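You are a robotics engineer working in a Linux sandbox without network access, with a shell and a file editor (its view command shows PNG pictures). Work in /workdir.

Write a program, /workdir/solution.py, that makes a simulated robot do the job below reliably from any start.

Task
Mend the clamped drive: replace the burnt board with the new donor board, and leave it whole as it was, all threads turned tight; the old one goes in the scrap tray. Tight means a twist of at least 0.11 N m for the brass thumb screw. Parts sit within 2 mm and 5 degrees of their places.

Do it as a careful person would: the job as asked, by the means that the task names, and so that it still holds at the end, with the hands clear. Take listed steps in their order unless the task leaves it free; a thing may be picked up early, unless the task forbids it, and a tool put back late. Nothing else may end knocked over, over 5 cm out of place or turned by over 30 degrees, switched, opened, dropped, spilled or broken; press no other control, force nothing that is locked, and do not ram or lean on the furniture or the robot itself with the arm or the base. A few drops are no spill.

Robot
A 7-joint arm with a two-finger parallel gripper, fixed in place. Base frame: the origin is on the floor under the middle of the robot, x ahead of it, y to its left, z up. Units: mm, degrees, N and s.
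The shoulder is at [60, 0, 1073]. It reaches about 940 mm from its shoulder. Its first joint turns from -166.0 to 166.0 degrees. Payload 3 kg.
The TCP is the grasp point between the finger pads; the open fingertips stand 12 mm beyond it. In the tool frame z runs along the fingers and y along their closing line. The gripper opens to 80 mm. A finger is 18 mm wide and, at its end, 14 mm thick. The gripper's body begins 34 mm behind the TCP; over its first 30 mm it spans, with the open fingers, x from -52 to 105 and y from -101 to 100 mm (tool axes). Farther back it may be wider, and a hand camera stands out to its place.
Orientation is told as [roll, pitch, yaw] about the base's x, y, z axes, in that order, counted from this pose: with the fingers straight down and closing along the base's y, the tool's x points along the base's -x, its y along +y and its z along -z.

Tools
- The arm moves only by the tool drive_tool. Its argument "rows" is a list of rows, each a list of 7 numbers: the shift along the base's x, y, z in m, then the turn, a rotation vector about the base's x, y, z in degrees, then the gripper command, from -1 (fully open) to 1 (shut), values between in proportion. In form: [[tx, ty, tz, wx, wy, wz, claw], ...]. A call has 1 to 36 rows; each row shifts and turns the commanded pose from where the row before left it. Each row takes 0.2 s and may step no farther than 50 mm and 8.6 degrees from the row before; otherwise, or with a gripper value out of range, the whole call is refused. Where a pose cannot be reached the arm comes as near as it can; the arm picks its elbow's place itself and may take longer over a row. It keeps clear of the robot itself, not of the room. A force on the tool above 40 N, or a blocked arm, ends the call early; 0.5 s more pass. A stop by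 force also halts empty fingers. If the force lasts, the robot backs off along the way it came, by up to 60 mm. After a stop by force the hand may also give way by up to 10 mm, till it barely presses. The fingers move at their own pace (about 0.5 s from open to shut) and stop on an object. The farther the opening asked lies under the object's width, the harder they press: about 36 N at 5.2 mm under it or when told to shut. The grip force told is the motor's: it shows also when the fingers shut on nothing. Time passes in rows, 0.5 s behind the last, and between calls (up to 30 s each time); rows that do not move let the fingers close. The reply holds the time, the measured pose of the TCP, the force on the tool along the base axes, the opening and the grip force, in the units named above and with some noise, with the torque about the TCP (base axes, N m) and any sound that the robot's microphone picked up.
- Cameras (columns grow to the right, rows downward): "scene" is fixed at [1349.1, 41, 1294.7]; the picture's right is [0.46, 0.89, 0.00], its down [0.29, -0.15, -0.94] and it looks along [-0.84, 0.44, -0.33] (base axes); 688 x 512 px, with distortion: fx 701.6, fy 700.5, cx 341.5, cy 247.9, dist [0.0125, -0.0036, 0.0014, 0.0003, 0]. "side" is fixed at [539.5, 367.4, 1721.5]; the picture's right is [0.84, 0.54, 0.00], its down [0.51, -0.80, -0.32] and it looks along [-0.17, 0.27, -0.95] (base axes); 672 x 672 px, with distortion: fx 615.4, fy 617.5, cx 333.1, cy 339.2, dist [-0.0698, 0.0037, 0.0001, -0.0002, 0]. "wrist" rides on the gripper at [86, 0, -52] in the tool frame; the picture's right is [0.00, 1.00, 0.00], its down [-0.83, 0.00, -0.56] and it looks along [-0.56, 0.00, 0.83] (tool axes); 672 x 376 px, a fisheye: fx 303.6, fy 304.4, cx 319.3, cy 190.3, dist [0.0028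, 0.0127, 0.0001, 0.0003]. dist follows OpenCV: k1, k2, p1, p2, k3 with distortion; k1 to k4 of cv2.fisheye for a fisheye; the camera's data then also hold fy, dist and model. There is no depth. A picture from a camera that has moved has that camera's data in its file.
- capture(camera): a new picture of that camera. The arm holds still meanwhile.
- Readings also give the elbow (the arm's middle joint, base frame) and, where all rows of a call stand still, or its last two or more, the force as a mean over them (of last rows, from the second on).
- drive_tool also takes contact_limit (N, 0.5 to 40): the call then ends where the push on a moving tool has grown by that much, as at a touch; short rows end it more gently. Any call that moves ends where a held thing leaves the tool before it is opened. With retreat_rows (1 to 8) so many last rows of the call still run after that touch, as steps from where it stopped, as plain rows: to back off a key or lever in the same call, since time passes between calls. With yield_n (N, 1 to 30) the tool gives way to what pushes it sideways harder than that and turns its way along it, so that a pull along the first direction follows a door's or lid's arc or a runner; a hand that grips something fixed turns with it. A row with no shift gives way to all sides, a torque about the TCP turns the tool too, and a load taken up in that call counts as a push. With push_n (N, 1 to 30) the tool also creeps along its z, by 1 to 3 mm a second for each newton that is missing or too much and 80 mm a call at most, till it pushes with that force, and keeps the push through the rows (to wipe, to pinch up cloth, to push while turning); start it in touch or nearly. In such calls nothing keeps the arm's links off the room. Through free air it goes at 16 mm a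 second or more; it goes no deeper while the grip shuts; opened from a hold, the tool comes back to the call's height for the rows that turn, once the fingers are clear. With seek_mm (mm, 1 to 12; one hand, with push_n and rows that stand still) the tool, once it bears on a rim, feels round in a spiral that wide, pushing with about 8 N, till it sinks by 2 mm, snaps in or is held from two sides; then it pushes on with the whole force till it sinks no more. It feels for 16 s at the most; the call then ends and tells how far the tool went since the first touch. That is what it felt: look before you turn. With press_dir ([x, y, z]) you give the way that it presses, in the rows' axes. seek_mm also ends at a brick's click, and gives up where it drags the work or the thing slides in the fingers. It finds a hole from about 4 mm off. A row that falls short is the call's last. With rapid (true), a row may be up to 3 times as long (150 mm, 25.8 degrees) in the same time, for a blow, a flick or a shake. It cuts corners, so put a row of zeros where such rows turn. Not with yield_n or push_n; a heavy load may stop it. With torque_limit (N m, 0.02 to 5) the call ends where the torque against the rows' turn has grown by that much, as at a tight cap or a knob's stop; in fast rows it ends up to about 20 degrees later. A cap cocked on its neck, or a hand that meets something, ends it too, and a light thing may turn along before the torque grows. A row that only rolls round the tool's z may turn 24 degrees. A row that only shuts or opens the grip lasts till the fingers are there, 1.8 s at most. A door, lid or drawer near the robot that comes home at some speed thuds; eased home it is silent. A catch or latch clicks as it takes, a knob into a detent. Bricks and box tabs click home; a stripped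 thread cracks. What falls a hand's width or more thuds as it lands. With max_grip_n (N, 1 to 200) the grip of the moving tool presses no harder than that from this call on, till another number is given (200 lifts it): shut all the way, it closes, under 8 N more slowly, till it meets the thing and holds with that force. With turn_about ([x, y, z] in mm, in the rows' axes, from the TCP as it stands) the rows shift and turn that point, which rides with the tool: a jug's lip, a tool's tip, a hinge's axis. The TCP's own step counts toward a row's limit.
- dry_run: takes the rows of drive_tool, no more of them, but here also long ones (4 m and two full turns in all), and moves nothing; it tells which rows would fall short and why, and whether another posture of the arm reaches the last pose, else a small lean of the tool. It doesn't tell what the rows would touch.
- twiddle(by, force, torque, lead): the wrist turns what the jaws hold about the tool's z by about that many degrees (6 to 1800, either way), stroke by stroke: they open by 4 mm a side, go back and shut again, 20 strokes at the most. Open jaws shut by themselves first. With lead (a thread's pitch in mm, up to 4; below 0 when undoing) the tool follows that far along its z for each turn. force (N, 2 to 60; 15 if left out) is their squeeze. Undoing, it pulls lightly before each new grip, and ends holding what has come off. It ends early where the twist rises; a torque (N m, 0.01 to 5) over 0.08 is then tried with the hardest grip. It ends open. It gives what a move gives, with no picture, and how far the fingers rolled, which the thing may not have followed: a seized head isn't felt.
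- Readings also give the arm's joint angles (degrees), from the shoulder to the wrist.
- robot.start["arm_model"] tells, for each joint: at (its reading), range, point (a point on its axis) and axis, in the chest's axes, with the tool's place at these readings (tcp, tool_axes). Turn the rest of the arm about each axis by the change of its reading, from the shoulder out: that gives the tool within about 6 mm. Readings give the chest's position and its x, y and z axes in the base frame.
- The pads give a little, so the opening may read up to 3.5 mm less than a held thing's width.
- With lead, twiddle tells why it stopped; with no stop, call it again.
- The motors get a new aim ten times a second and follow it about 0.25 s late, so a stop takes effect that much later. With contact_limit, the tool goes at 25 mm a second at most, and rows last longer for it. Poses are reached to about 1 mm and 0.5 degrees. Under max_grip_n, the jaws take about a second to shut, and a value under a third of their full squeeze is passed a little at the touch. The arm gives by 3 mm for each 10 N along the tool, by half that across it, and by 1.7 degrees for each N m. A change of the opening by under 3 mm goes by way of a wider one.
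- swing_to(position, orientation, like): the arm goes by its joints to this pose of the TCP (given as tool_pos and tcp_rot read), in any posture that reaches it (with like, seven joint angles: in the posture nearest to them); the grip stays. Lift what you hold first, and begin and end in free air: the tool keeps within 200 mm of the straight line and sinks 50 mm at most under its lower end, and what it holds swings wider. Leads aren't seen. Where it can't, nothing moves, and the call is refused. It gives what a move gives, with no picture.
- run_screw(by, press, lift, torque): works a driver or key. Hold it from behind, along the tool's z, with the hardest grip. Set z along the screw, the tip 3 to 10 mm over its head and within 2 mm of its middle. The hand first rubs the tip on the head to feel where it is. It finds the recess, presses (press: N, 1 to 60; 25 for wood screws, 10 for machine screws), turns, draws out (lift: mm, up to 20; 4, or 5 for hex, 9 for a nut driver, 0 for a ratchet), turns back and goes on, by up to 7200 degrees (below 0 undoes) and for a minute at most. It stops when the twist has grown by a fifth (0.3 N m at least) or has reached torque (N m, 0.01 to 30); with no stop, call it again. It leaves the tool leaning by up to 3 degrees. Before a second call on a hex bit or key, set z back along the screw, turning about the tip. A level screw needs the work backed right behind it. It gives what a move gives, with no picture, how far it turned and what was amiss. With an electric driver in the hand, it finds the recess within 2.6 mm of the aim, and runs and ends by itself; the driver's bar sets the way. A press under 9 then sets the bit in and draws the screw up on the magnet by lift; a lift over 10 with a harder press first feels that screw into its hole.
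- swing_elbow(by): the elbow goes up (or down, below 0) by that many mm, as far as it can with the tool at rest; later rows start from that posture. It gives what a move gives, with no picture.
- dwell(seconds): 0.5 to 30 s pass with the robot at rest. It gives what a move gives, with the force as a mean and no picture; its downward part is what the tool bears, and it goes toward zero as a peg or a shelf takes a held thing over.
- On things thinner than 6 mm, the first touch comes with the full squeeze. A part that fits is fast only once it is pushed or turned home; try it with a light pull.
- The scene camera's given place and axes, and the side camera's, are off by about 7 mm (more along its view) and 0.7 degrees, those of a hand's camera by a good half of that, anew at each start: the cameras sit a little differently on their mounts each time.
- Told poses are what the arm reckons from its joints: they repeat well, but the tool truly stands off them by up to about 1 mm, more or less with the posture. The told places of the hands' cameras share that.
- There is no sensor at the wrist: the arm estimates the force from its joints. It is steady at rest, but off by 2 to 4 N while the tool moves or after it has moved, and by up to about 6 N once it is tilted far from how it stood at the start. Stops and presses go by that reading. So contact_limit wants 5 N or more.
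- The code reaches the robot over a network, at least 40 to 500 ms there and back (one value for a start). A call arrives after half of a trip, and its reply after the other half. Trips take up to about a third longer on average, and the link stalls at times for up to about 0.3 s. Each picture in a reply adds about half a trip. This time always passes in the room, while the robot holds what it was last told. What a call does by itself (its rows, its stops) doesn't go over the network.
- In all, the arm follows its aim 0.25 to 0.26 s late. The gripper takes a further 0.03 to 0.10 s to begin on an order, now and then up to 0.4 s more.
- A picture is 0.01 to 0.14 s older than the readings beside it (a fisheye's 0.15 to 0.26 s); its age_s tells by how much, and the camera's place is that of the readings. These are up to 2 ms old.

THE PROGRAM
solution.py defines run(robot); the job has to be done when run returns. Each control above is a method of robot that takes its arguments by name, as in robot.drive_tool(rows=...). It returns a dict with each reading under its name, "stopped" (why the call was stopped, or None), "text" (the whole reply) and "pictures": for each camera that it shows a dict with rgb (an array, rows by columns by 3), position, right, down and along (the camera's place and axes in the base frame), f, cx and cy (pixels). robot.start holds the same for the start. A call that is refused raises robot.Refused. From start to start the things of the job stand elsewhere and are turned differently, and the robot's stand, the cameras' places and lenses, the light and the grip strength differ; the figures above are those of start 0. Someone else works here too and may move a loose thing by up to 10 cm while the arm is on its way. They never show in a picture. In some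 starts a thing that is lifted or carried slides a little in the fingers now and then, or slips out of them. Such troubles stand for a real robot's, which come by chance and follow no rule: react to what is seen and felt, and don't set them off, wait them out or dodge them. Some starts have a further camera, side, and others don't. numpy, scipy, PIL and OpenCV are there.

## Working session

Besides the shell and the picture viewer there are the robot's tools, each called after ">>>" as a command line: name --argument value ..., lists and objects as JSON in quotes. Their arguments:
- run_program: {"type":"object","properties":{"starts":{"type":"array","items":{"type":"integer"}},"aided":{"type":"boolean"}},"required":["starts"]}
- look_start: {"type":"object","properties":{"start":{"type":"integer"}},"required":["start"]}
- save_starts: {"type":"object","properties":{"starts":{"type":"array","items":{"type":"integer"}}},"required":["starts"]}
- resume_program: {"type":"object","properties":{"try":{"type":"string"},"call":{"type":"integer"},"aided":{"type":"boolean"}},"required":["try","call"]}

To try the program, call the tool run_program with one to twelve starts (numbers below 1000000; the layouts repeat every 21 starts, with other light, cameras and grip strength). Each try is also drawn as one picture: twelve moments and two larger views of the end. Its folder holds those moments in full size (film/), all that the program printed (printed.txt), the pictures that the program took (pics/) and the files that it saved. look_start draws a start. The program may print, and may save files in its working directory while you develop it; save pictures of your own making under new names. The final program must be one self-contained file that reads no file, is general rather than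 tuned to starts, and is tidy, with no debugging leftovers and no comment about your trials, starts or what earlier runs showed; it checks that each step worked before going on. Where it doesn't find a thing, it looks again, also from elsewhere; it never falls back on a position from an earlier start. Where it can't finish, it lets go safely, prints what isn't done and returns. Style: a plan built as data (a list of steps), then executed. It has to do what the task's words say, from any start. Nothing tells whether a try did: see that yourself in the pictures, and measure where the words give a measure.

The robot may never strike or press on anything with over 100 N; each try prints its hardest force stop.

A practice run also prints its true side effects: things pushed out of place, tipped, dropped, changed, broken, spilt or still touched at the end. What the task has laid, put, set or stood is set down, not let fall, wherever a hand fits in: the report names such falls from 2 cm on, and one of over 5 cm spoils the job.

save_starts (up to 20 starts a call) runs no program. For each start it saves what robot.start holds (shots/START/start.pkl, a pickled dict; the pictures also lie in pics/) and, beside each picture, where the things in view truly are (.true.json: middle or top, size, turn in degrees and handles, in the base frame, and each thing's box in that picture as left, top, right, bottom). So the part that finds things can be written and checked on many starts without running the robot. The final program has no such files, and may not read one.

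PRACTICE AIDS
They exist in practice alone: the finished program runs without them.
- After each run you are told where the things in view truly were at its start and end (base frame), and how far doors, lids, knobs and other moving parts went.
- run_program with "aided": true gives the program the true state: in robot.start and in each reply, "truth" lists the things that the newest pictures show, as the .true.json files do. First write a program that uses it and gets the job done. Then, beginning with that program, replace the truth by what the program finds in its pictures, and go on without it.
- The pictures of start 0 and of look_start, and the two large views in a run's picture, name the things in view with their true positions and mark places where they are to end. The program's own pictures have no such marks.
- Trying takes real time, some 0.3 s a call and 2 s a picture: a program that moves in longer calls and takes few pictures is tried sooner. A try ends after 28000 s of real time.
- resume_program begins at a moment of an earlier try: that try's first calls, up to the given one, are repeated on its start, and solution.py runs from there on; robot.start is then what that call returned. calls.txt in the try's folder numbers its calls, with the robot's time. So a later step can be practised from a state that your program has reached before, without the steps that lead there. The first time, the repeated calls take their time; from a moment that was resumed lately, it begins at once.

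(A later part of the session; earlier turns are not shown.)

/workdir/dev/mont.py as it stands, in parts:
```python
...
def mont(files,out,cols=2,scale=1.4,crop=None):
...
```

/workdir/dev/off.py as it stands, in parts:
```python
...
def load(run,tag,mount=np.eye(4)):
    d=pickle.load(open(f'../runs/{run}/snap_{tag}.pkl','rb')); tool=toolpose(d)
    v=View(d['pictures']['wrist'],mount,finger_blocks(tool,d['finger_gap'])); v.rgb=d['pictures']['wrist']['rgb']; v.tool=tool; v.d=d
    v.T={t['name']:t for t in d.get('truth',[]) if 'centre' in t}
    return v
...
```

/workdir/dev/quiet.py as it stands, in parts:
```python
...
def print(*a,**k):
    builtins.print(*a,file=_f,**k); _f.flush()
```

```bash
cd /workdir; ls; ls dev; cat dev/p1_vision.py
```

```text
dev
pics
runs
shots
solution.py
start0
summ.py
a1.py
cam.py
e1.py
e2.py
e3.py
e4.py
e5.py
e6.py
e7.py
lib.py
mont.py
off.py
p1_vision.py
quiet.py
t1.py
"""Mends the clamped drive: swaps its burnt board for the donor board and tightens the thumb screw.

Lengths are in mm and angles in degrees. A pose is a 4 x 4 matrix in the base frame.
"""
from collections import namedtuple

import cv2
import numpy as np
from scipy.ndimage import gaussian_filter1d, map_coordinates
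from scipy.optimize import least_squares
from scipy.spatial.transform import Rotation

# ---------------------------------------------------------------- the parts, as they are built

BENCH_GUESS = 752.0          # the mat's height: a first guess, measured before anything is touched

# A board's frame lies in the middle of its upper face, with the connector along its +x edge.
BOARD_HALF = np.array([25.0, 46.0])
BOARD_THICK = 1.6
CONNECTOR = np.array([[16.5, -36.0, 0.0], [25.0, 8.0, 7.0]])
CHIPS = [((-10.0, 22.0), (13.0, 13.0)), ((-9.0, -22.0), (15.0, 10.0))]
PIN_HOLES = [(-17.0, -38.0), (17.0, 20.0)]
SCREW_HOLE = (2.0, -2.0)
RING_RADIUS = 2.9

# The drive's frame is that of a board seated on it. Its marks are bright discs: x, y, z, radius.
SEAT_HEIGHT = 35.6
DRIVE_TOP = -5.6
DRIVE_MARKS = [(-70.0, 0.0, -2.5, 9.0), (-37.0, -43.0, -3.0, 2.5), (-37.0, 43.0, -3.0, 2.5),
               (-113.0, -43.0, -3.0, 2.5), (-113.0, 43.0, -3.0, 2.5)]

# The screw's frame lies in the middle of its head's top, with z pointing away from the tip.
HEAD_RADIUS, HEAD_LENGTH = 9.0, 10.0
NECK_RADIUS, SHOULDER, SCREW_LENGTH = 4.5, 19.0, 24.0
PITCH = 0.7

# The frames of the screw rest and the tray lie on the mat, under their middles.
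REST_HALF, REST_PLATE, REST_TOP, REST_BORE = 22.0, 6.0, 14.0, 2.5
TRAY_HALF, TRAY_FLOOR, TRAY_RIM = np.array([50.0, 70.0]), 4.0, 22.0
DONOR_HEIGHT = 15.6


# ---------------------------------------------------------------- poses

def pose(at=(0, 0, 0), turn=(0, 0, 0)):
    """The pose at a point, turned by a rotation vector."""
    m = np.eye(4)
    m[:3, :3] = Rotation.from_rotvec(np.asarray(turn, float), degrees=True).as_matrix()
    m[:3, 3] = at
    return m


def level(at, yaw):
    return pose(at, (0, 0, yaw))


def apply(m, points):
    return np.asarray(points, float) @ m[:3, :3].T + m[:3, 3]


def nudged(m, step):
    """The pose shifted by step[:3] and turned about its own origin by step[3:], in base axes."""
    out = pose(turn=step[3:]) @ m
    out[:3, 3] = m[:3, 3] + step[:3]
    return out


def heading(m):
    return np.degrees(np.arctan2(m[1, 0] - m[0, 1], m[0, 0] + m[1, 1]))


def tilt(m):
    return np.degrees(np.arccos(np.clip(m[2, 2], -1, 1)))


def turn_between(a, b):
    return Rotation.from_matrix(b[:3, :3] @ a[:3, :3].T).as_rotvec(degrees=True)


def wrap(angle):
    return (angle + 180) % 360 - 180


inv, norm = np.linalg.inv, np.linalg.norm


# ---------------------------------------------------------------- pictures

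def colour_layers(rgb):
    """Colour contrasts of a picture, after balancing its colour and brightness on its greys."""
    img = rgb.astype(np.float32)
    for limit in (0.35, 0.2):
        few = img[::4, ::4].reshape(-1, 3)
        top = few.max(1)
        grey = few[(top > 45) & (top < 235) & (np.ptp(few, axis=1) < limit * top)]
        if len(grey) > 100:
            img = img * (120 / np.median(grey, axis=0))
    r, g, b = cv2.split(img)
    light = (r + g + b) / 3
    return {"green": g - (r + b) / 2, "blue": b - r, "red": r - g, "gold": np.maximum(r - b, -10),
            "light": light, "dark": -light, "rgb": img}


class View:
    """A picture with its camera, and the boxes (pose, corners) that hide things in it."""

    def __init__(self, picture, mount=np.eye(4), blocks=()):
        self.told = np.eye(4)
        axes = np.array([picture["right"], picture["down"], picture["along"]], float).T
        self.told[:3, :3] = Rotation.from_matrix(axes).as_matrix()
        self.told[:3, 3] = picture["position"]
        self.camera = self.told @ mount
        self.focal = np.array([picture["f"], picture.get("fy", picture["f"])])
        self.middle = np.array([picture["cx"], picture["cy"]])
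        self.dist = np.array(picture.get("dist", np.zeros(5)), float)
        self.fisheye = picture.get("model") == "fisheye"
        self.size = np.array(picture["rgb"].shape[1::-1])
        self.layers = colour_layers(picture["rgb"])
        self.blocks = list(blocks)

    @property
    def eye(self):
        return self.camera[:3, 3]

    def project(self, points, camera=None):
        camera = self.camera if camera is None else camera
        q = (np.asarray(points, float) - camera[:3, 3]) @ camera[:3, :3]
        side = np.hypot(q[..., 0], q[..., 1]) + 1e-9
        angle = np.arctan2(side, q[..., 2])
        if self.fisheye:
            radius = angle * np.polyval([*self.dist[3::-1], 1], angle ** 2)
        else:
            radius = np.tan(np.minimum(angle, 1.0))
            radius = radius * np.polyval([self.dist[4], self.dist[1], self.dist[0], 1], radius ** 2)
        pixels = q[..., :2] * (radius / side)[..., None] * self.focal + self.middle
        return np.where((angle < (1.08 if self.fisheye else 0.9))[..., None], pixels, pixels * 0 - 1e3)

    def shows(self, points, blocks=()):
        """Which points lie inside the picture and behind none of the boxes."""
        pixels = self.project(points)
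        seen = np.all((pixels > 3) & (pixels < self.size - 4), axis=-1)
        for frame, (low, high) in self.blocks + list(blocks):
            eye = apply(inv(frame), self.eye)
            way = apply(inv(frame), points) - eye + 1e-9
            a, b = (low - eye) / way, (high - eye) / way
            enter, leave = np.minimum(a, b).max(-1), np.maximum(a, b).min(-1)
            seen &= ~((enter < leave) & (enter < 1) & (leave > 0))
        return seen

    def plan(self, centre, reach, step):
        """The colours on the level plane through centre (rows along y), and where it is in view."""
        ticks = np.arange(-reach, reach + step / 2, step)
        x, y = np.meshgrid(ticks, ticks)
        points = np.dstack([x, y, 0 * x]) + centre
        pixels = self.project(points).astype(np.float32)
        rgb = cv2.remap(self.layers["rgb"], pixels[..., 0], pixels[..., 1], cv2.INTER_LINEAR)
        return rgb, self.shows(points), points


def likeness(rgb, colour):
    """From 0 to 1, how much each pixel looks like one of the job's colours."""
    r, g, b = cv2.split(rgb)
    top = rgb.max(-1) + 15
    measure, start, full = {
        "green": (lambda: (g - np.maximum(r, b)) / top, 0.04, 0.18),
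        "blue": (lambda: np.minimum(b - r, 3 * (b - g)) / top, 0.12, 0.35),
        "red": (lambda: (r - 1.3 * np.maximum(g, b)) / top, 0.10, 0.30),
        "gold": (lambda: np.minimum(g - b, 4 * (r - g) + 0.2 * top) / top, 0.15, 0.35),
        "dark": (lambda: -top / np.maximum(cv2.GaussianBlur(top, (0, 0), 25), 1), -0.95, -0.65),
    }[colour]
    return np.clip((measure() - start) / (full - start), 0, 1).astype(np.float32)


def search(view, colour, shape, size, centre, reach, yaws, step=2.0, count=3):
    """The places on a level plane where a shape fits a colour best, as (score, pose), best first.

    shape(x, y) is 1 where the colour should be, -1 where it should not and 0 where it is all one.
    """
    rgb, seen, points = view.plan(np.asarray(centre, float), reach + size, step)
    signed = (2 * likeness(rgb, colour) - 1) * seen
    half = int(size / step)
    x, y = np.meshgrid(*[np.arange(-half, half + 1) * step] * 2)
    scores = []
    for yaw in np.radians(yaws):
        want = shape(x * np.cos(yaw) + y * np.sin(yaw), y * np.cos(yaw) - x * np.sin(yaw))
        weights = 0.5 * (want > 0) / (want > 0).sum() - 0.5 * (want < 0) / (want < 0).sum()
        scores.append(cv2.matchTemplate(signed.astype(np.float32), weights.astype(np.float32), cv2.TM_CCORR))
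    best, best_yaw = np.max(scores, 0), np.argmax(scores, 0)
    found = []
    for _ in range(count):
        row, col = np.unravel_index(best.argmax(), best.shape)
        found.append((float(best[row, col]), level(points[row + half, col + half], yaws[best_yaw[row, col]])))
        cv2.circle(best, (int(col), int(row)), half, -1.0, -1)
    return found


def inside(x, y, half, margin=0.0, at=(0, 0)):
    return (abs(x - at[0]) < half[0] + margin) & (abs(y - at[1]) < half[1] + margin)


def board_shape(x, y):
    want = 2.0 * inside(x, y, BOARD_HALF) - inside(x, y, BOARD_HALF, 9)
    want[inside(x, y, np.ptp(CONNECTOR, axis=0) / 2, 0, CONNECTOR.mean(0))] = -1
    for at, size in CHIPS:
        want[inside(x, y, np.array(size) / 2, 0, at)] = -1
    return want


def tray_shape(x, y):
    return 2.0 * inside(x, y, TRAY_HALF) - inside(x, y, TRAY_HALF, 14)


def rest_shape(x, y):
    return 2.0 * inside(x, y, (REST_HALF, REST_HALF)) - inside(x, y, (REST_HALF, REST_HALF), 9)


def head_shape(x, y):
    return 2.0 * (np.hypot(x, y) < HEAD_RADIUS) - (np.hypot(x, y) < HEAD_RADIUS + 6)


# ---------------------------------------------------------------- fitting models to edges

# Points along an outline that runs anticlockwise round the colour layer's high side. A ridge is
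# a thin line of that colour. boxes are the parts of the thing itself that may hide the outline.
Outline = namedtuple("Outline", "points tangents layer ridge boxes", defaults=(False, ()))
Marks = namedtuple("Marks", "points normals offsets weights")
Fit = namedtuple("Fit", "pose shares")


def arc(centre, radius, layer, count, start=0.0, end=2 * np.pi, **more):
    angle = start + (end - start) * (np.arange(count) + 0.5) / count
    cos, sin, zero = np.cos(angle), np.sin(angle), np.zeros(count)
    return Outline(np.c_[cos, sin, zero] * radius + centre,
                   np.c_[-sin, cos, zero] * np.sign(end - start), layer, **more)


def line(a, b, layer, count, **more):
    a, b = np.array(a, float), np.array(b, float)
    along = (np.arange(count)[:, None] + 0.5) / count
    return Outline(a + (b - a) * along, np.tile((b - a) / norm(b - a), (count, 1)), layer, **more)


def slab(half, top, bottom, eye, layer, corner, **more):
    """The four sides of a slab's outline; a side that faces the camera ends at its lower edge."""
    sides = []
    for x, y in ((1, 0), (0, 1), (-1, 0), (0, -1)):
        out, along = np.array([x, y, 0.0]), np.array([-y, x, 0.0])
        reach, length = abs(out[:2] @ half), abs(along[:2] @ half) - corner
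        middle = out * reach + [0, 0, bottom if eye @ out > reach else top]
        sides.append(line(middle - along * length, middle + along * length, layer, int(length / 1.6), **more))
    return sides


def board_model(colour, screwed=False):
    """Four sides, then the gold rings round the holes."""
    boxes = [CONNECTOR + [[-1, -1, -2], [1.5, 1, 0.5]]]
    if screwed:
        boxes.append(np.array([[-10, -10, 0], [10, 10, SHOULDER]]) + [*SCREW_HOLE, 0])
    holes = PIN_HOLES + ([] if screwed else [SCREW_HOLE])
    rings = [arc((*at, 0), RING_RADIUS, "gold", 16, ridge=True, boxes=boxes) for at in holes]
    return lambda eye: slab(BOARD_HALF, 0, -BOARD_THICK / 2, eye, colour, 2, boxes=boxes) + rings


def drive_model(eye):
    return [arc(mark[:3], mark[3], "light", 24 if mark[3] > 5 else 12) for mark in DRIVE_MARKS]


def tray_model(eye):
    return slab(TRAY_HALF, TRAY_RIM, TRAY_RIM - 2, eye, "red", 14)


def rest_model(eye):
    return slab(np.array([REST_HALF] * 2), REST_PLATE, 0, eye, "dark", 6)


def bore_model(eye):
    return [arc((0, 0, REST_TOP), REST_BORE, "dark", 20)]


def screw_model(eye):
    """The far rim of the head's top, its near rim, and the outlines of the head and the neck."""
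    near = np.arctan2(eye[1], eye[0])
    parts = [arc((0, 0, 0), HEAD_RADIUS - 0.3, "gold", 24, near + 1.65, near + 2 * np.pi - 1.65),
             arc((0, 0, 0), HEAD_RADIUS - 0.6, "light", 16, near - 1.3, near + 1.3)]
    for side in (-1, 1):
        parts.append(arc((0, 0, -HEAD_LENGTH), HEAD_RADIUS, "gold", 7, *sorted([near + side * 0.65, near + side * 1.35])))
        edge = np.array([np.cos(near + side * 1.5), np.sin(near + side * 1.5), 0])
        ends = [edge * HEAD_RADIUS - [0, 0, z] for z in (1, HEAD_LENGTH - 1)]
        parts.append(line(*ends[::-side], "gold", 6))
    head = np.array([[-HEAD_RADIUS, -HEAD_RADIUS, -HEAD_LENGTH], [HEAD_RADIUS, HEAD_RADIUS, 0]]) * [0.9, 0.9, 1]
    parts.append(arc((0, 0, -SHOULDER), NECK_RADIUS, "gold", 12, near - 1.4, near + 1.4, boxes=[head]))
    return parts


def find_marks(view, outline, at, reach):
    """Looks across an outline, up to reach pixels to each side, for where the picture has it."""
    points = apply(at, outline.points)
    seen = view.shows(points, [(at, box) for box in outline.boxes])
    points = points[seen]
    pixels = view.project(points)
    along = view.project(points + 0.1 * outline.tangents[seen] @ at[:3, :3].T) - pixels
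    along /= norm(along, axis=1, keepdims=True) + 1e-12
    normals = np.c_[-along[:, 1], along[:, 0]]
    offsets = np.arange(-reach - 3, reach + 3.1, 0.5)
    spots = (pixels[:, None, None] + normals[:, None, None] * offsets[None, :, None, None]
             + along[:, None, None] * np.array([-1.0, 0, 1.0])[None, None, :, None])
    profile = map_coordinates(view.layers[outline.layer], [spots[..., 1], spots[..., 0]], order=1, mode="nearest").mean(2)
    if outline.ridge:
        response = -12 * gaussian_filter1d(profile, 2.4, axis=1, order=2)
    else:
        response = -5 * gaussian_filter1d(profile, 1.8, axis=1, order=1)
    favour = np.where(abs(offsets) <= reach, 1 - 0.5 * (offsets / reach) ** 2, 0)
    is_peak = (response >= np.roll(response, 1, 1)) & (response >= np.roll(response, -1, 1))
    peak = np.clip((response * favour * is_peak).argmax(1), 1, len(offsets) - 2)
    before, height, after = (response[np.arange(len(peak)), peak + k] for k in (-1, 0, 1))
    shift = offsets[peak] + 0.25 * np.clip((after - before) / (2 * height - before - after + 1e-6), -1, 1)
    weights = np.clip((height - 2) / 10, 0, 1) * (abs(offsets[peak]) <= reach)
    return Marks(outline.points[seen], normals, (normals * pixels).sum(1) + shift, weights)


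def misses(view, marks, at, camera=None):
    return (view.project(apply(at, marks.points), camera) * marks.normals).sum(1) - marks.offsets


def gather(view, model, at, reach):
    return [find_marks(view, outline, at, reach) for outline in model(apply(inv(at), view.eye))]


def joined(parts):
    return Marks(*(np.concatenate(column) for column in zip(*parts)))


def fit(views, model, guess, slack, reaches=(10, 6, 3, 2)):
    """Moves a model from a guessed pose onto its edges in the pictures.

    slack is how far the guess may be off, in the order x, y, z and turns about them; 0 holds it.
    The result tells, for each outline, which share of it was found in place (nan: out of view).
    """
    slack = np.array(slack, float)
    free, step = slack > 0, np.zeros(6)

    def placed(values):
        step[free] = values
        return nudged(guess, step)

    for reach in reaches:
        marks = [joined(gather(view, model, placed(step[free]), reach)) for view in views]
        soft = max(0.6, reach / 4)

        def cost(values):
            at = placed(values)
            off = np.concatenate([misses(v, m, at) for v, m in zip(views, marks)])
            weights = np.concatenate([m.weights for m in marks])
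            return np.r_[weights * np.sign(off) * soft * np.sqrt(np.log1p((off / soft) ** 2)), values / slack[free]]

        step[free] = least_squares(cost, step[free], diff_step=None, max_nfev=15).x
    at = nudged(guess, step)
    shares = []
    for parts in zip(*[gather(view, model, at, 3) for view in views]):
        good = np.concatenate([(abs(misses(v, m, at)) < 1.2) & (m.weights > 0.15) for v, m in zip(views, parts)])
        shares.append(good.mean() if len(good) >= 4 else np.nan)
    return Fit(at, np.array(shares))
```

```bash
cd /workdir; cat dev/lib.py; echo ------; cat dev/a1.py; echo ------; cat dev/quiet.py; echo -----; cat dev/off.py; echo -----; cat dev/mont.py; echo ----; cat dev/t1.py
```

```text
import numpy as np, cv2, pickle, time
from scipy.spatial.transform import Rotation as Rot
R0=np.diag([-1.,1.,-1.])
def rot_of(rpy): return Rot.from_euler('xyz',rpy,degrees=True).as_matrix()@R0
def claw(gap): return float(np.clip(1-gap/40.,-1,1))
class Arm:
    def __init__(s,robot,grip=-1.):
        s.r=robot; s.last=robot.start; s.g=grip; s.n=0; s.log=[]
    @property
    def p(s): return np.array(s.last['tool_pos'],float)
    @property
    def R(s): return rot_of(s.last['tcp_rot'])
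    def show(s,tag):
        l=s.last
        print(tag,'t',l['clock'],l['tool_pos'],l['tcp_rot'],'F',l['force'],'M',l['moment'],'gap',l['finger_gap'],l['grasp_force'],'stop',l['stopped'],'pics',list(l.get('pictures',{})))
    def call(s,name,**k):
        s.last=getattr(s.r,name)(**k); return s.last
    def go(s,p=None,rpy=None,grip=None,step=40,turn=8,hold=0,**k):
        if grip is not None: s.g=grip
        d=np.zeros(3) if p is None else np.array(p,float)-s.p
        w=np.zeros(3) if rpy is None else Rot.from_matrix(rot_of(rpy)@s.R.T).as_rotvec(degrees=True)
        n=int(max(1,np.ceil(np.linalg.norm(d)/step),np.ceil(np.linalg.norm(w)/turn)))
        rows=[[*(d/n/1000),*(w/n),s.g]]*n+[[0,0,0,0,0,0,s.g]]*hold
        rows=[[float(x) for x in r] for r in rows]
        for i in range(0,len(rows),36):
            s.call('drive_tool',rows=rows[i:i+36],**k)
            if s.last['stopped']: break
        return s.last
    def snap(s,tag,cam='wrist'):
        l=s.r.capture(camera=cam)
        pickle.dump({**s.last,**l},open(f'snap_{tag}.pkl','wb'))
        return l['pictures'][cam]
def truth(rep):
    return {t['name']:t for t in rep['truth'] if 'centre' in t}
def yaw_of(l):
    q=l['joint angles']; g=q[0]+q[2]-q[6]; y=l['tcp_rot'][2]
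    return y+360*round((g-y)/360)
def goy(a,p,yaw,**k):
    while abs(yaw-yaw_of(a.last))>120:
        y=yaw_of(a.last); a.go(None,[0,0,y+np.sign(yaw-y)*100])
    return a.go(p,[0,0,yaw],**k)
def tr(a,tag,names=('brass thumb screw',)):
    l=a.r.capture(camera='wrist'); pickle.dump({**a.last,**l},open(f'snap_{tag}.pkl','wb'))
    T=truth(l)
    for n in names:
        t=T.get(n,{}); print('   ',tag,n,t.get('centre'),t.get('yaw'),t.get('tilt'))
------
class Log(Arm):
    T={}; held=None; rel=None
    def call(s,name,**k):
        l=Arm.call(s,name,**k); s.n+=1
        s.upd(l); return l
    def upd(s,l):
        for n,t in truth(l).items():
            if n not in ('donor board','burnt board','brass thumb screw','screw rest','scrap tray','board rest'): continue
            o=s.T.get(n); s.T[n]=t
            if n==s.held:
                r=s.R.T@(np.array(t['centre'])-s.p); y=(t['yaw']-s.last['tcp_rot'][2])%360
                if s.rel is None or np.abs(r-s.rel[0]).max()>1.6 or abs(t['tilt']-s.rel[2])>1:
                    print('   HELD',n,'t',s.last['clock'],np.round(r,1),round(y),t['tilt'],'gap',s.last['finger_gap'],'at',s.last['tool_pos'],s.last['stopped']); s.rel=(r,y,t['tilt'])
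            elif o and np.abs(np.array(o['centre'])-t['centre']).max()>3.1 and n!='brass thumb screw':
                print('   MOVED',n,'t',s.last['clock'],o['centre'],o['yaw'],'->',t['centre'],t['yaw'],t['tilt'])
        for x in l['text'].split('\n'):
            if x.split(':')[0] not in ('clock','tool_pos','tcp_rot','force','mean force','moment','finger_gap','grasp_force','joint angles','elbow','chest position','chest axes','joints allow a turn about the tool\'s z of','strokes','taken') and 'force on the tool changed' not in x and 'torque grew' not in x: print('   TEXT',x[:150])
    def pic(s,tag):
        l=s.r.capture(camera='wrist'); pickle.dump({**s.last,**l},open(f'snap_{tag}.pkl','wb')); s.upd(l)
    def hold(s,n): s.held=n; s.rel=None
    def at(s,n): return np.array(s.T[n]['centre'],float)
def run(robot):
    a=Log(robot); a.upd(robot.start)
    SC,BB,DB='brass thumb screw','burnt board','donor board'
    B=a.at(BB); S=a.at(SC)
    a.go([a.p[0],a.p[1],1040]); goy(a,[B[0]-50,B[1]-110,1020],90,hold=2); a.pic('over')
    goy(a,[S[0]-10,S[1]+10,880],90,hold=2); a.pic('c1')
    goy(a,[S[0]-25,S[1],860],20,hold=2); a.pic('c2')
    goy(a,[S[0]-25,S[1],860],160,hold=2); a.pic('c3')
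    goy(a,[S[0],S[1],825],90,hold=2,grip=claw(34)); a.pic('c4')
    a.go([S[0],S[1],808.5],[0,0,90],hold=2,step=5); a.pic('c5')
    for i in range(3):
        l=a.call('twiddle',by=-1800,lead=-0.7,force=40); a.show('undo')
        if l['finger_gap']<19: break
    a.g=1; a.hold(SC)
    a.go([S[0],S[1],835],None,max_grip_n=200); a.show('lift'); goy(a,[S[0],S[1],835],90,hold=2); a.pic('s1')
    Q=a.at('screw rest')
    a.go([Q[0],Q[1],835],[0,0,90]); a.go([Q[0],Q[1],810],[0,0,90],hold=2); a.pic('s2')
    Q=a.at('screw rest'); o=a.at(SC)-a.p
    a.go([Q[0]-o[0],Q[1]-o[1],766+12+3-o[2]],[0,0,90],hold=2); a.pic('s3')
    a.go(a.p-[0,0,14],[0,0,90],step=2,contact_limit=6); a.show('parked'); a.hold(None)
    a.go(grip=claw(34),hold=3); a.go(a.p+[0,0,50],hold=2); a.pic('s4'); print(a.T[SC])
    a.go([B[0],B[1],840],[0,0,90],grip=claw(62),hold=2); a.pic('b1')
    a.go([B[0],B[1],805],[0,0,90],hold=2); a.go([B[0],B[1],785],[0,0,90],step=2,contact_limit=6); a.show('touch')
    a.go([B[0],B[1],a.p[2]+2],[0,0,90],hold=2); a.go(grip=1,hold=6,max_grip_n=25); a.show('grip'); a.pic('b2'); a.hold(BB)
    a.go(a.p+[0,0,10],step=2); a.go(a.p+[0,0,15],hold=2); a.pic('b3')
    Q=a.at('scrap tray')
    a.go([Q[0],Q[1],821],[0,0,90],hold=2); a.pic('b4'); Q=a.at('scrap tray')
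    a.go([Q[0],Q[1],790],[0,0,90],hold=2); a.go([Q[0],Q[1],760],[0,0,90],step=2,contact_limit=6); a.show('tray'); a.hold(None)
    a.go(grip=claw(55),hold=3); a.go(a.p+[0,0,80],hold=2); a.pic('b5')
    D=a.at(DB); a.go([D[0],D[1],860],[0,0,90],hold=2,grip=claw(62)); a.pic('d1')
    D=a.at(DB); y=90+a.T[DB]['yaw']; a.go([D[0],D[1],815],[0,0,y],hold=2); a.pic('d2')
    D=a.at(DB); y=90+a.T[DB]['yaw']; a.go([D[0],D[1],776.2],[0,0,y],hold=2,step=8)
    a.go(grip=1,hold=6,max_grip_n=25); a.show('grip'); a.pic('d3'); a.hold(DB)
    a.go(a.p+[0,0,45],hold=2); a.pic('d4')
    a.go([B[0],B[1],821],[0,0,90],hold=2); a.pic('d5')
    o=a.at(DB)-a.p; y=a.last['tcp_rot'][2]-a.T[DB]['yaw']
    a.go([B[0]-o[0],B[1]-o[1],799-o[2]],[0,0,y],hold=2); a.pic('d6')
    a.go(a.p-[0,0,14],None,step=2,contact_limit=6); a.show('seat'); a.pic('d7'); a.hold(None)
    a.go(grip=claw(60),hold=3); a.go([B[0],B[1],840],[0,0,90],hold=2); a.pic('d8'); print(a.T[DB])
    Q=a.at(SC); a.go([Q[0],Q[1],835],[0,0,90],hold=2,grip=claw(34)); a.pic('r1')
    Q=a.at(SC); a.go([Q[0],Q[1],800],[0,0,90],hold=2); a.pic('r2'); a.go([Q[0],Q[1],Q[2]+13.5],[0,0,90],hold=2,step=5)
    a.go(grip=1,hold=6,max_grip_n=200); a.hold(SC); a.go(a.p+[0,0,45]); a.go([S[0],S[1],832],[0,0,90],hold=2); a.pic('r3')
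    o=a.at(SC)-a.p; a.go([S[0]-o[0],S[1]-o[1],803-o[2]],[0,0,90],hold=2); a.pic('r4')
    a.go(a.p-[0,0,12],None,step=1.5,contact_limit=6); a.show('tip'); a.pic('r5'); a.hold(None); print(a.T[SC])
    for i in range(4):
        l=a.call('twiddle',by=1800,lead=0.7,force=20,torque=0.15); a.show('do up'); print(a.T[SC]['yaw'],a.T[SC]['centre'])
        if l['stopped']: break
    a.go(grip=claw(28),hold=2); goy(a,[S[0],S[1],808],140,hold=1); a.go(grip=1,hold=8,max_grip_n=200)
    for i in range(5):
        a.call('drive_tool',rows=[[0,0,0,0,0,-2,1]]*10); print('  hard',a.T[SC]['yaw'],a.last['grasp_force'],a.last['moment'][2])
    a.go(grip=claw(34),hold=3); goy(a,[S[0],S[1],830],90,hold=2); a.pic('e1'); a.go(a.p+[0,0,100])
------
import builtins
_f=open('log.txt','w')
def print(*a,**k):
    builtins.print(*a,file=_f,**k); _f.flush()
-----
import pickle,glob,os,sys,time
from p1_vision import *
import p1_vision as V
from mont import mont
np.set_printoptions(precision=2,suppress=True,linewidth=160)
R0=np.diag([-1.,1.,-1.])
def toolpose(d):
    m=np.eye(4); m[:3,:3]=Rotation.from_euler('xyz',d['tcp_rot'],degrees=True).as_matrix()@R0; m[:3,3]=d['tool_pos']; return m
def finger_blocks(tool,gap):
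    out=[]
    for s in (-1,1):
        ys=sorted([s*(gap/2+0.3),s*(gap/2+15)]); out.append((tool,np.array([[-10,ys[0],-12],[10,ys[1],12.5]])))
        ys=sorted([s*(gap/2+6),s*(gap/2+34)]); out.append((tool,np.array([[-12,ys[0],-50],[12,ys[1],-9]])))
    return out
def load(run,tag,mount=np.eye(4)):
    d=pickle.load(open(f'../runs/{run}/snap_{tag}.pkl','rb')); tool=toolpose(d)
    v=View(d['pictures']['wrist'],mount,finger_blocks(tool,d['finger_gap'])); v.rgb=d['pictures']['wrist']['rgb']; v.tool=tool; v.d=d
    v.T={t['name']:t for t in d.get('truth',[]) if 'centre' in t}
    return v
def draw(v,items,scale=3,crop=None):
    im=cv2.resize(np.clip(v.layers['rgb'][:,:,::-1],0,255).astype(np.uint8),None,fx=scale,fy=scale,interpolation=cv2.INTER_CUBIC); allp=[]
    for model,at in items:
        for m in gather(v,model,at,3):
            if not len(m.points): continue
            px=v.project(apply(at,m.points)); e=misses(v,m,at); allp.append(px)
            for p,ee,w in zip(px,e,m.weights):
                cv2.circle(im,tuple(np.round((p+0.5)*scale-0.5).astype(int)),1,(255,255,255) if abs(ee)<1.2 and w>0.15 else (255,0,255),-1)
    if crop is not None:
        c=((np.concatenate(allp).min(0)+np.concatenate(allp).max(0))/2*scale).astype(int); h=np.array(crop)*scale//2
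        im=cv2.copyMakeBorder(im,h[1],h[1],h[0],h[0],0)[c[1]:c[1]+2*h[1],c[0]:c[0]+2*h[0]]
    return im
RUNS=sorted(os.path.basename(r) for r in glob.glob('../runs/01[01]_*'))
-----
import sys,pickle,cv2,numpy as np
def load(f):
    if f.endswith('.pkl'):
        d=pickle.load(open(f,'rb')); return list(d['pictures'].values())[0]['rgb'][:,:,::-1].copy()
    return cv2.imread(f)
def mont(files,out,cols=2,scale=1.4,crop=None):
    ims=[]
    for f in files:
        im=load(f) if isinstance(f,str) else f
        if crop: im=im[crop[1]:crop[3],crop[0]:crop[2]]
        im=cv2.resize(im,None,fx=scale,fy=scale,interpolation=cv2.INTER_CUBIC)
        if isinstance(f,str): cv2.putText(im,f.split('/')[-1],(5,16),0,0.5,(0,255,255),1)
        ims.append(im)
    h=max(i.shape[0] for i in ims);w=max(i.shape[1] for i in ims)
    rows=(len(ims)+cols-1)//cols
    W=np.zeros((rows*h,cols*w,3),np.uint8)
    for k,i in enumerate(ims): W[k//cols*h:k//cols*h+i.shape[0],k%cols*w:k%cols*w+i.shape[1]]=i
    cv2.imwrite(out,W)
if __name__=='__main__':
    mont(sys.argv[4:],sys.argv[1],int(sys.argv[2]),float(sys.argv[3]))
----
from off import *
# coarse search from the start pictures
for s in range(20):
    st=pickle.load(open(f'../shots/{s}/start.pkl','rb'))
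    import json
    tr=[t for t in json.load(open(f'../shots/{s}/pics/000_scene.true.json'))['things'] if t['name']=='burnt board'][0]['centre']
    out=[]
    t0=time.time()
    for cam in ('scene','wrist','side'):
        v=View(st['pictures'][cam])
        f=search(v,'green',board_shape,64,(200,0,788),850,np.arange(0,180,20),step=4)
        out.append(cam+' '+' '.join('%.2f(%d)'%(sc,norm(p[:2,3]-tr[:2])) for sc,p in f))
    print(s,' | '.join(out),'%.1fs'%(time.time()-t0))
```

```bash
cd /workdir/dev; cat > t2.py <<'E'
from off import *
r=sys.argv[1]
ims=[]
for t in sys.argv[2:]:
    v=load(r,t); im=v.rgb[:,:,::-1].copy(); cv2.putText(im,t,(5,16),0,0.6,(0,255,255),1); ims.append(im)
mont(ims,'../pics/m.png',2,1.3)
E
python t2.py 010_start1 over c1 c2 c3 c4 c5; python -c "
from off import *
v=load('010_start1','c1')
for k,t in v.T.items(): print(k,t)
print(v.d['pictures']['wrist'].keys())
"
```

```text
donor board {'name': 'donor board', 'centre': [258.0, 595.0, 770.0], 'size': [50.0, 92.0, 9.0], 'yaw': -10.0, 'tilt': 0, 'foot_top_z': [766.0, 775.0]}
brass thumb screw {'name': 'brass thumb screw', 'centre': [447.0, 633.0, 795.0], 'size': [18.0, 18.0, 24.0], 'yaw': 0.0, 'tilt': 0, 'foot_top_z': [783.0, 807.0]}
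burnt board {'name': 'burnt board', 'centre': [445.0, 635.0, 790.0], 'size': [50.0, 92.0, 9.0], 'yaw': 0.0, 'tilt': 0, 'foot_top_z': [786.0, 795.0]}
screw rest {'name': 'screw rest', 'centre': [380.0, 490.0, 759.0], 'size': [44.0, 44.0, 14.0], 'yaw': 0.0, 'tilt': 0, 'foot_top_z': [752.0, 766.0]}
scrap tray {'name': 'scrap tray', 'centre': [577.0, 540.0, 763.0], 'size': [100.0, 140.0, 22.0], 'yaw': 0.0, 'tilt': 0, 'foot_top_z': [752.0, 774.0]}
board rest {'name': 'board rest', 'centre': [258.0, 595.0, 759.0], 'size': [76.0, 112.0, 14.0], 'yaw': -10.0, 'tilt': 0, 'foot_top_z': [752.0, 766.0]}
leaflet {'name': 'leaflet', 'centre': [389.0, 963.0, 883.0], 'size': [420.0, 193.0, 265.0], 'yaw': 6.0, 'tilt': 0, 'foot_top_z': [750.0, 1015.0]}
yellow cloth {'name': 'yellow cloth', 'centre': [733.0, 565.0, 768.0], 'corners': [[668.0, 481.0, 757.0], [799.0, 498.0, 751.0], [737.0, 695.0, 751.0], [664.0, 662.0, 770.0]], 'top_z': 806.0, 'own_corners': [[814.0, 545.0, 757.0], [755.0, 510.0, 751.0], [668.0, 481.0, 757.0], [737.0, 695.0, 751.0]], 'lies_open': 0.35}
ribbed case lid {'name': 'ribbed case lid', 'centre': [55.0, 635.0, 758.0], 'size': [110.0, 64.0, 12.0], 'yaw': 12.0, 'tilt': 0, 'foot_top_z': [752.0, 764.0]}
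dict_keys(['position', 'right', 'down', 'along', 'f', 'cx', 'cy', 'fy', 'dist', 'model', 'age_s', 'rgb'])
```

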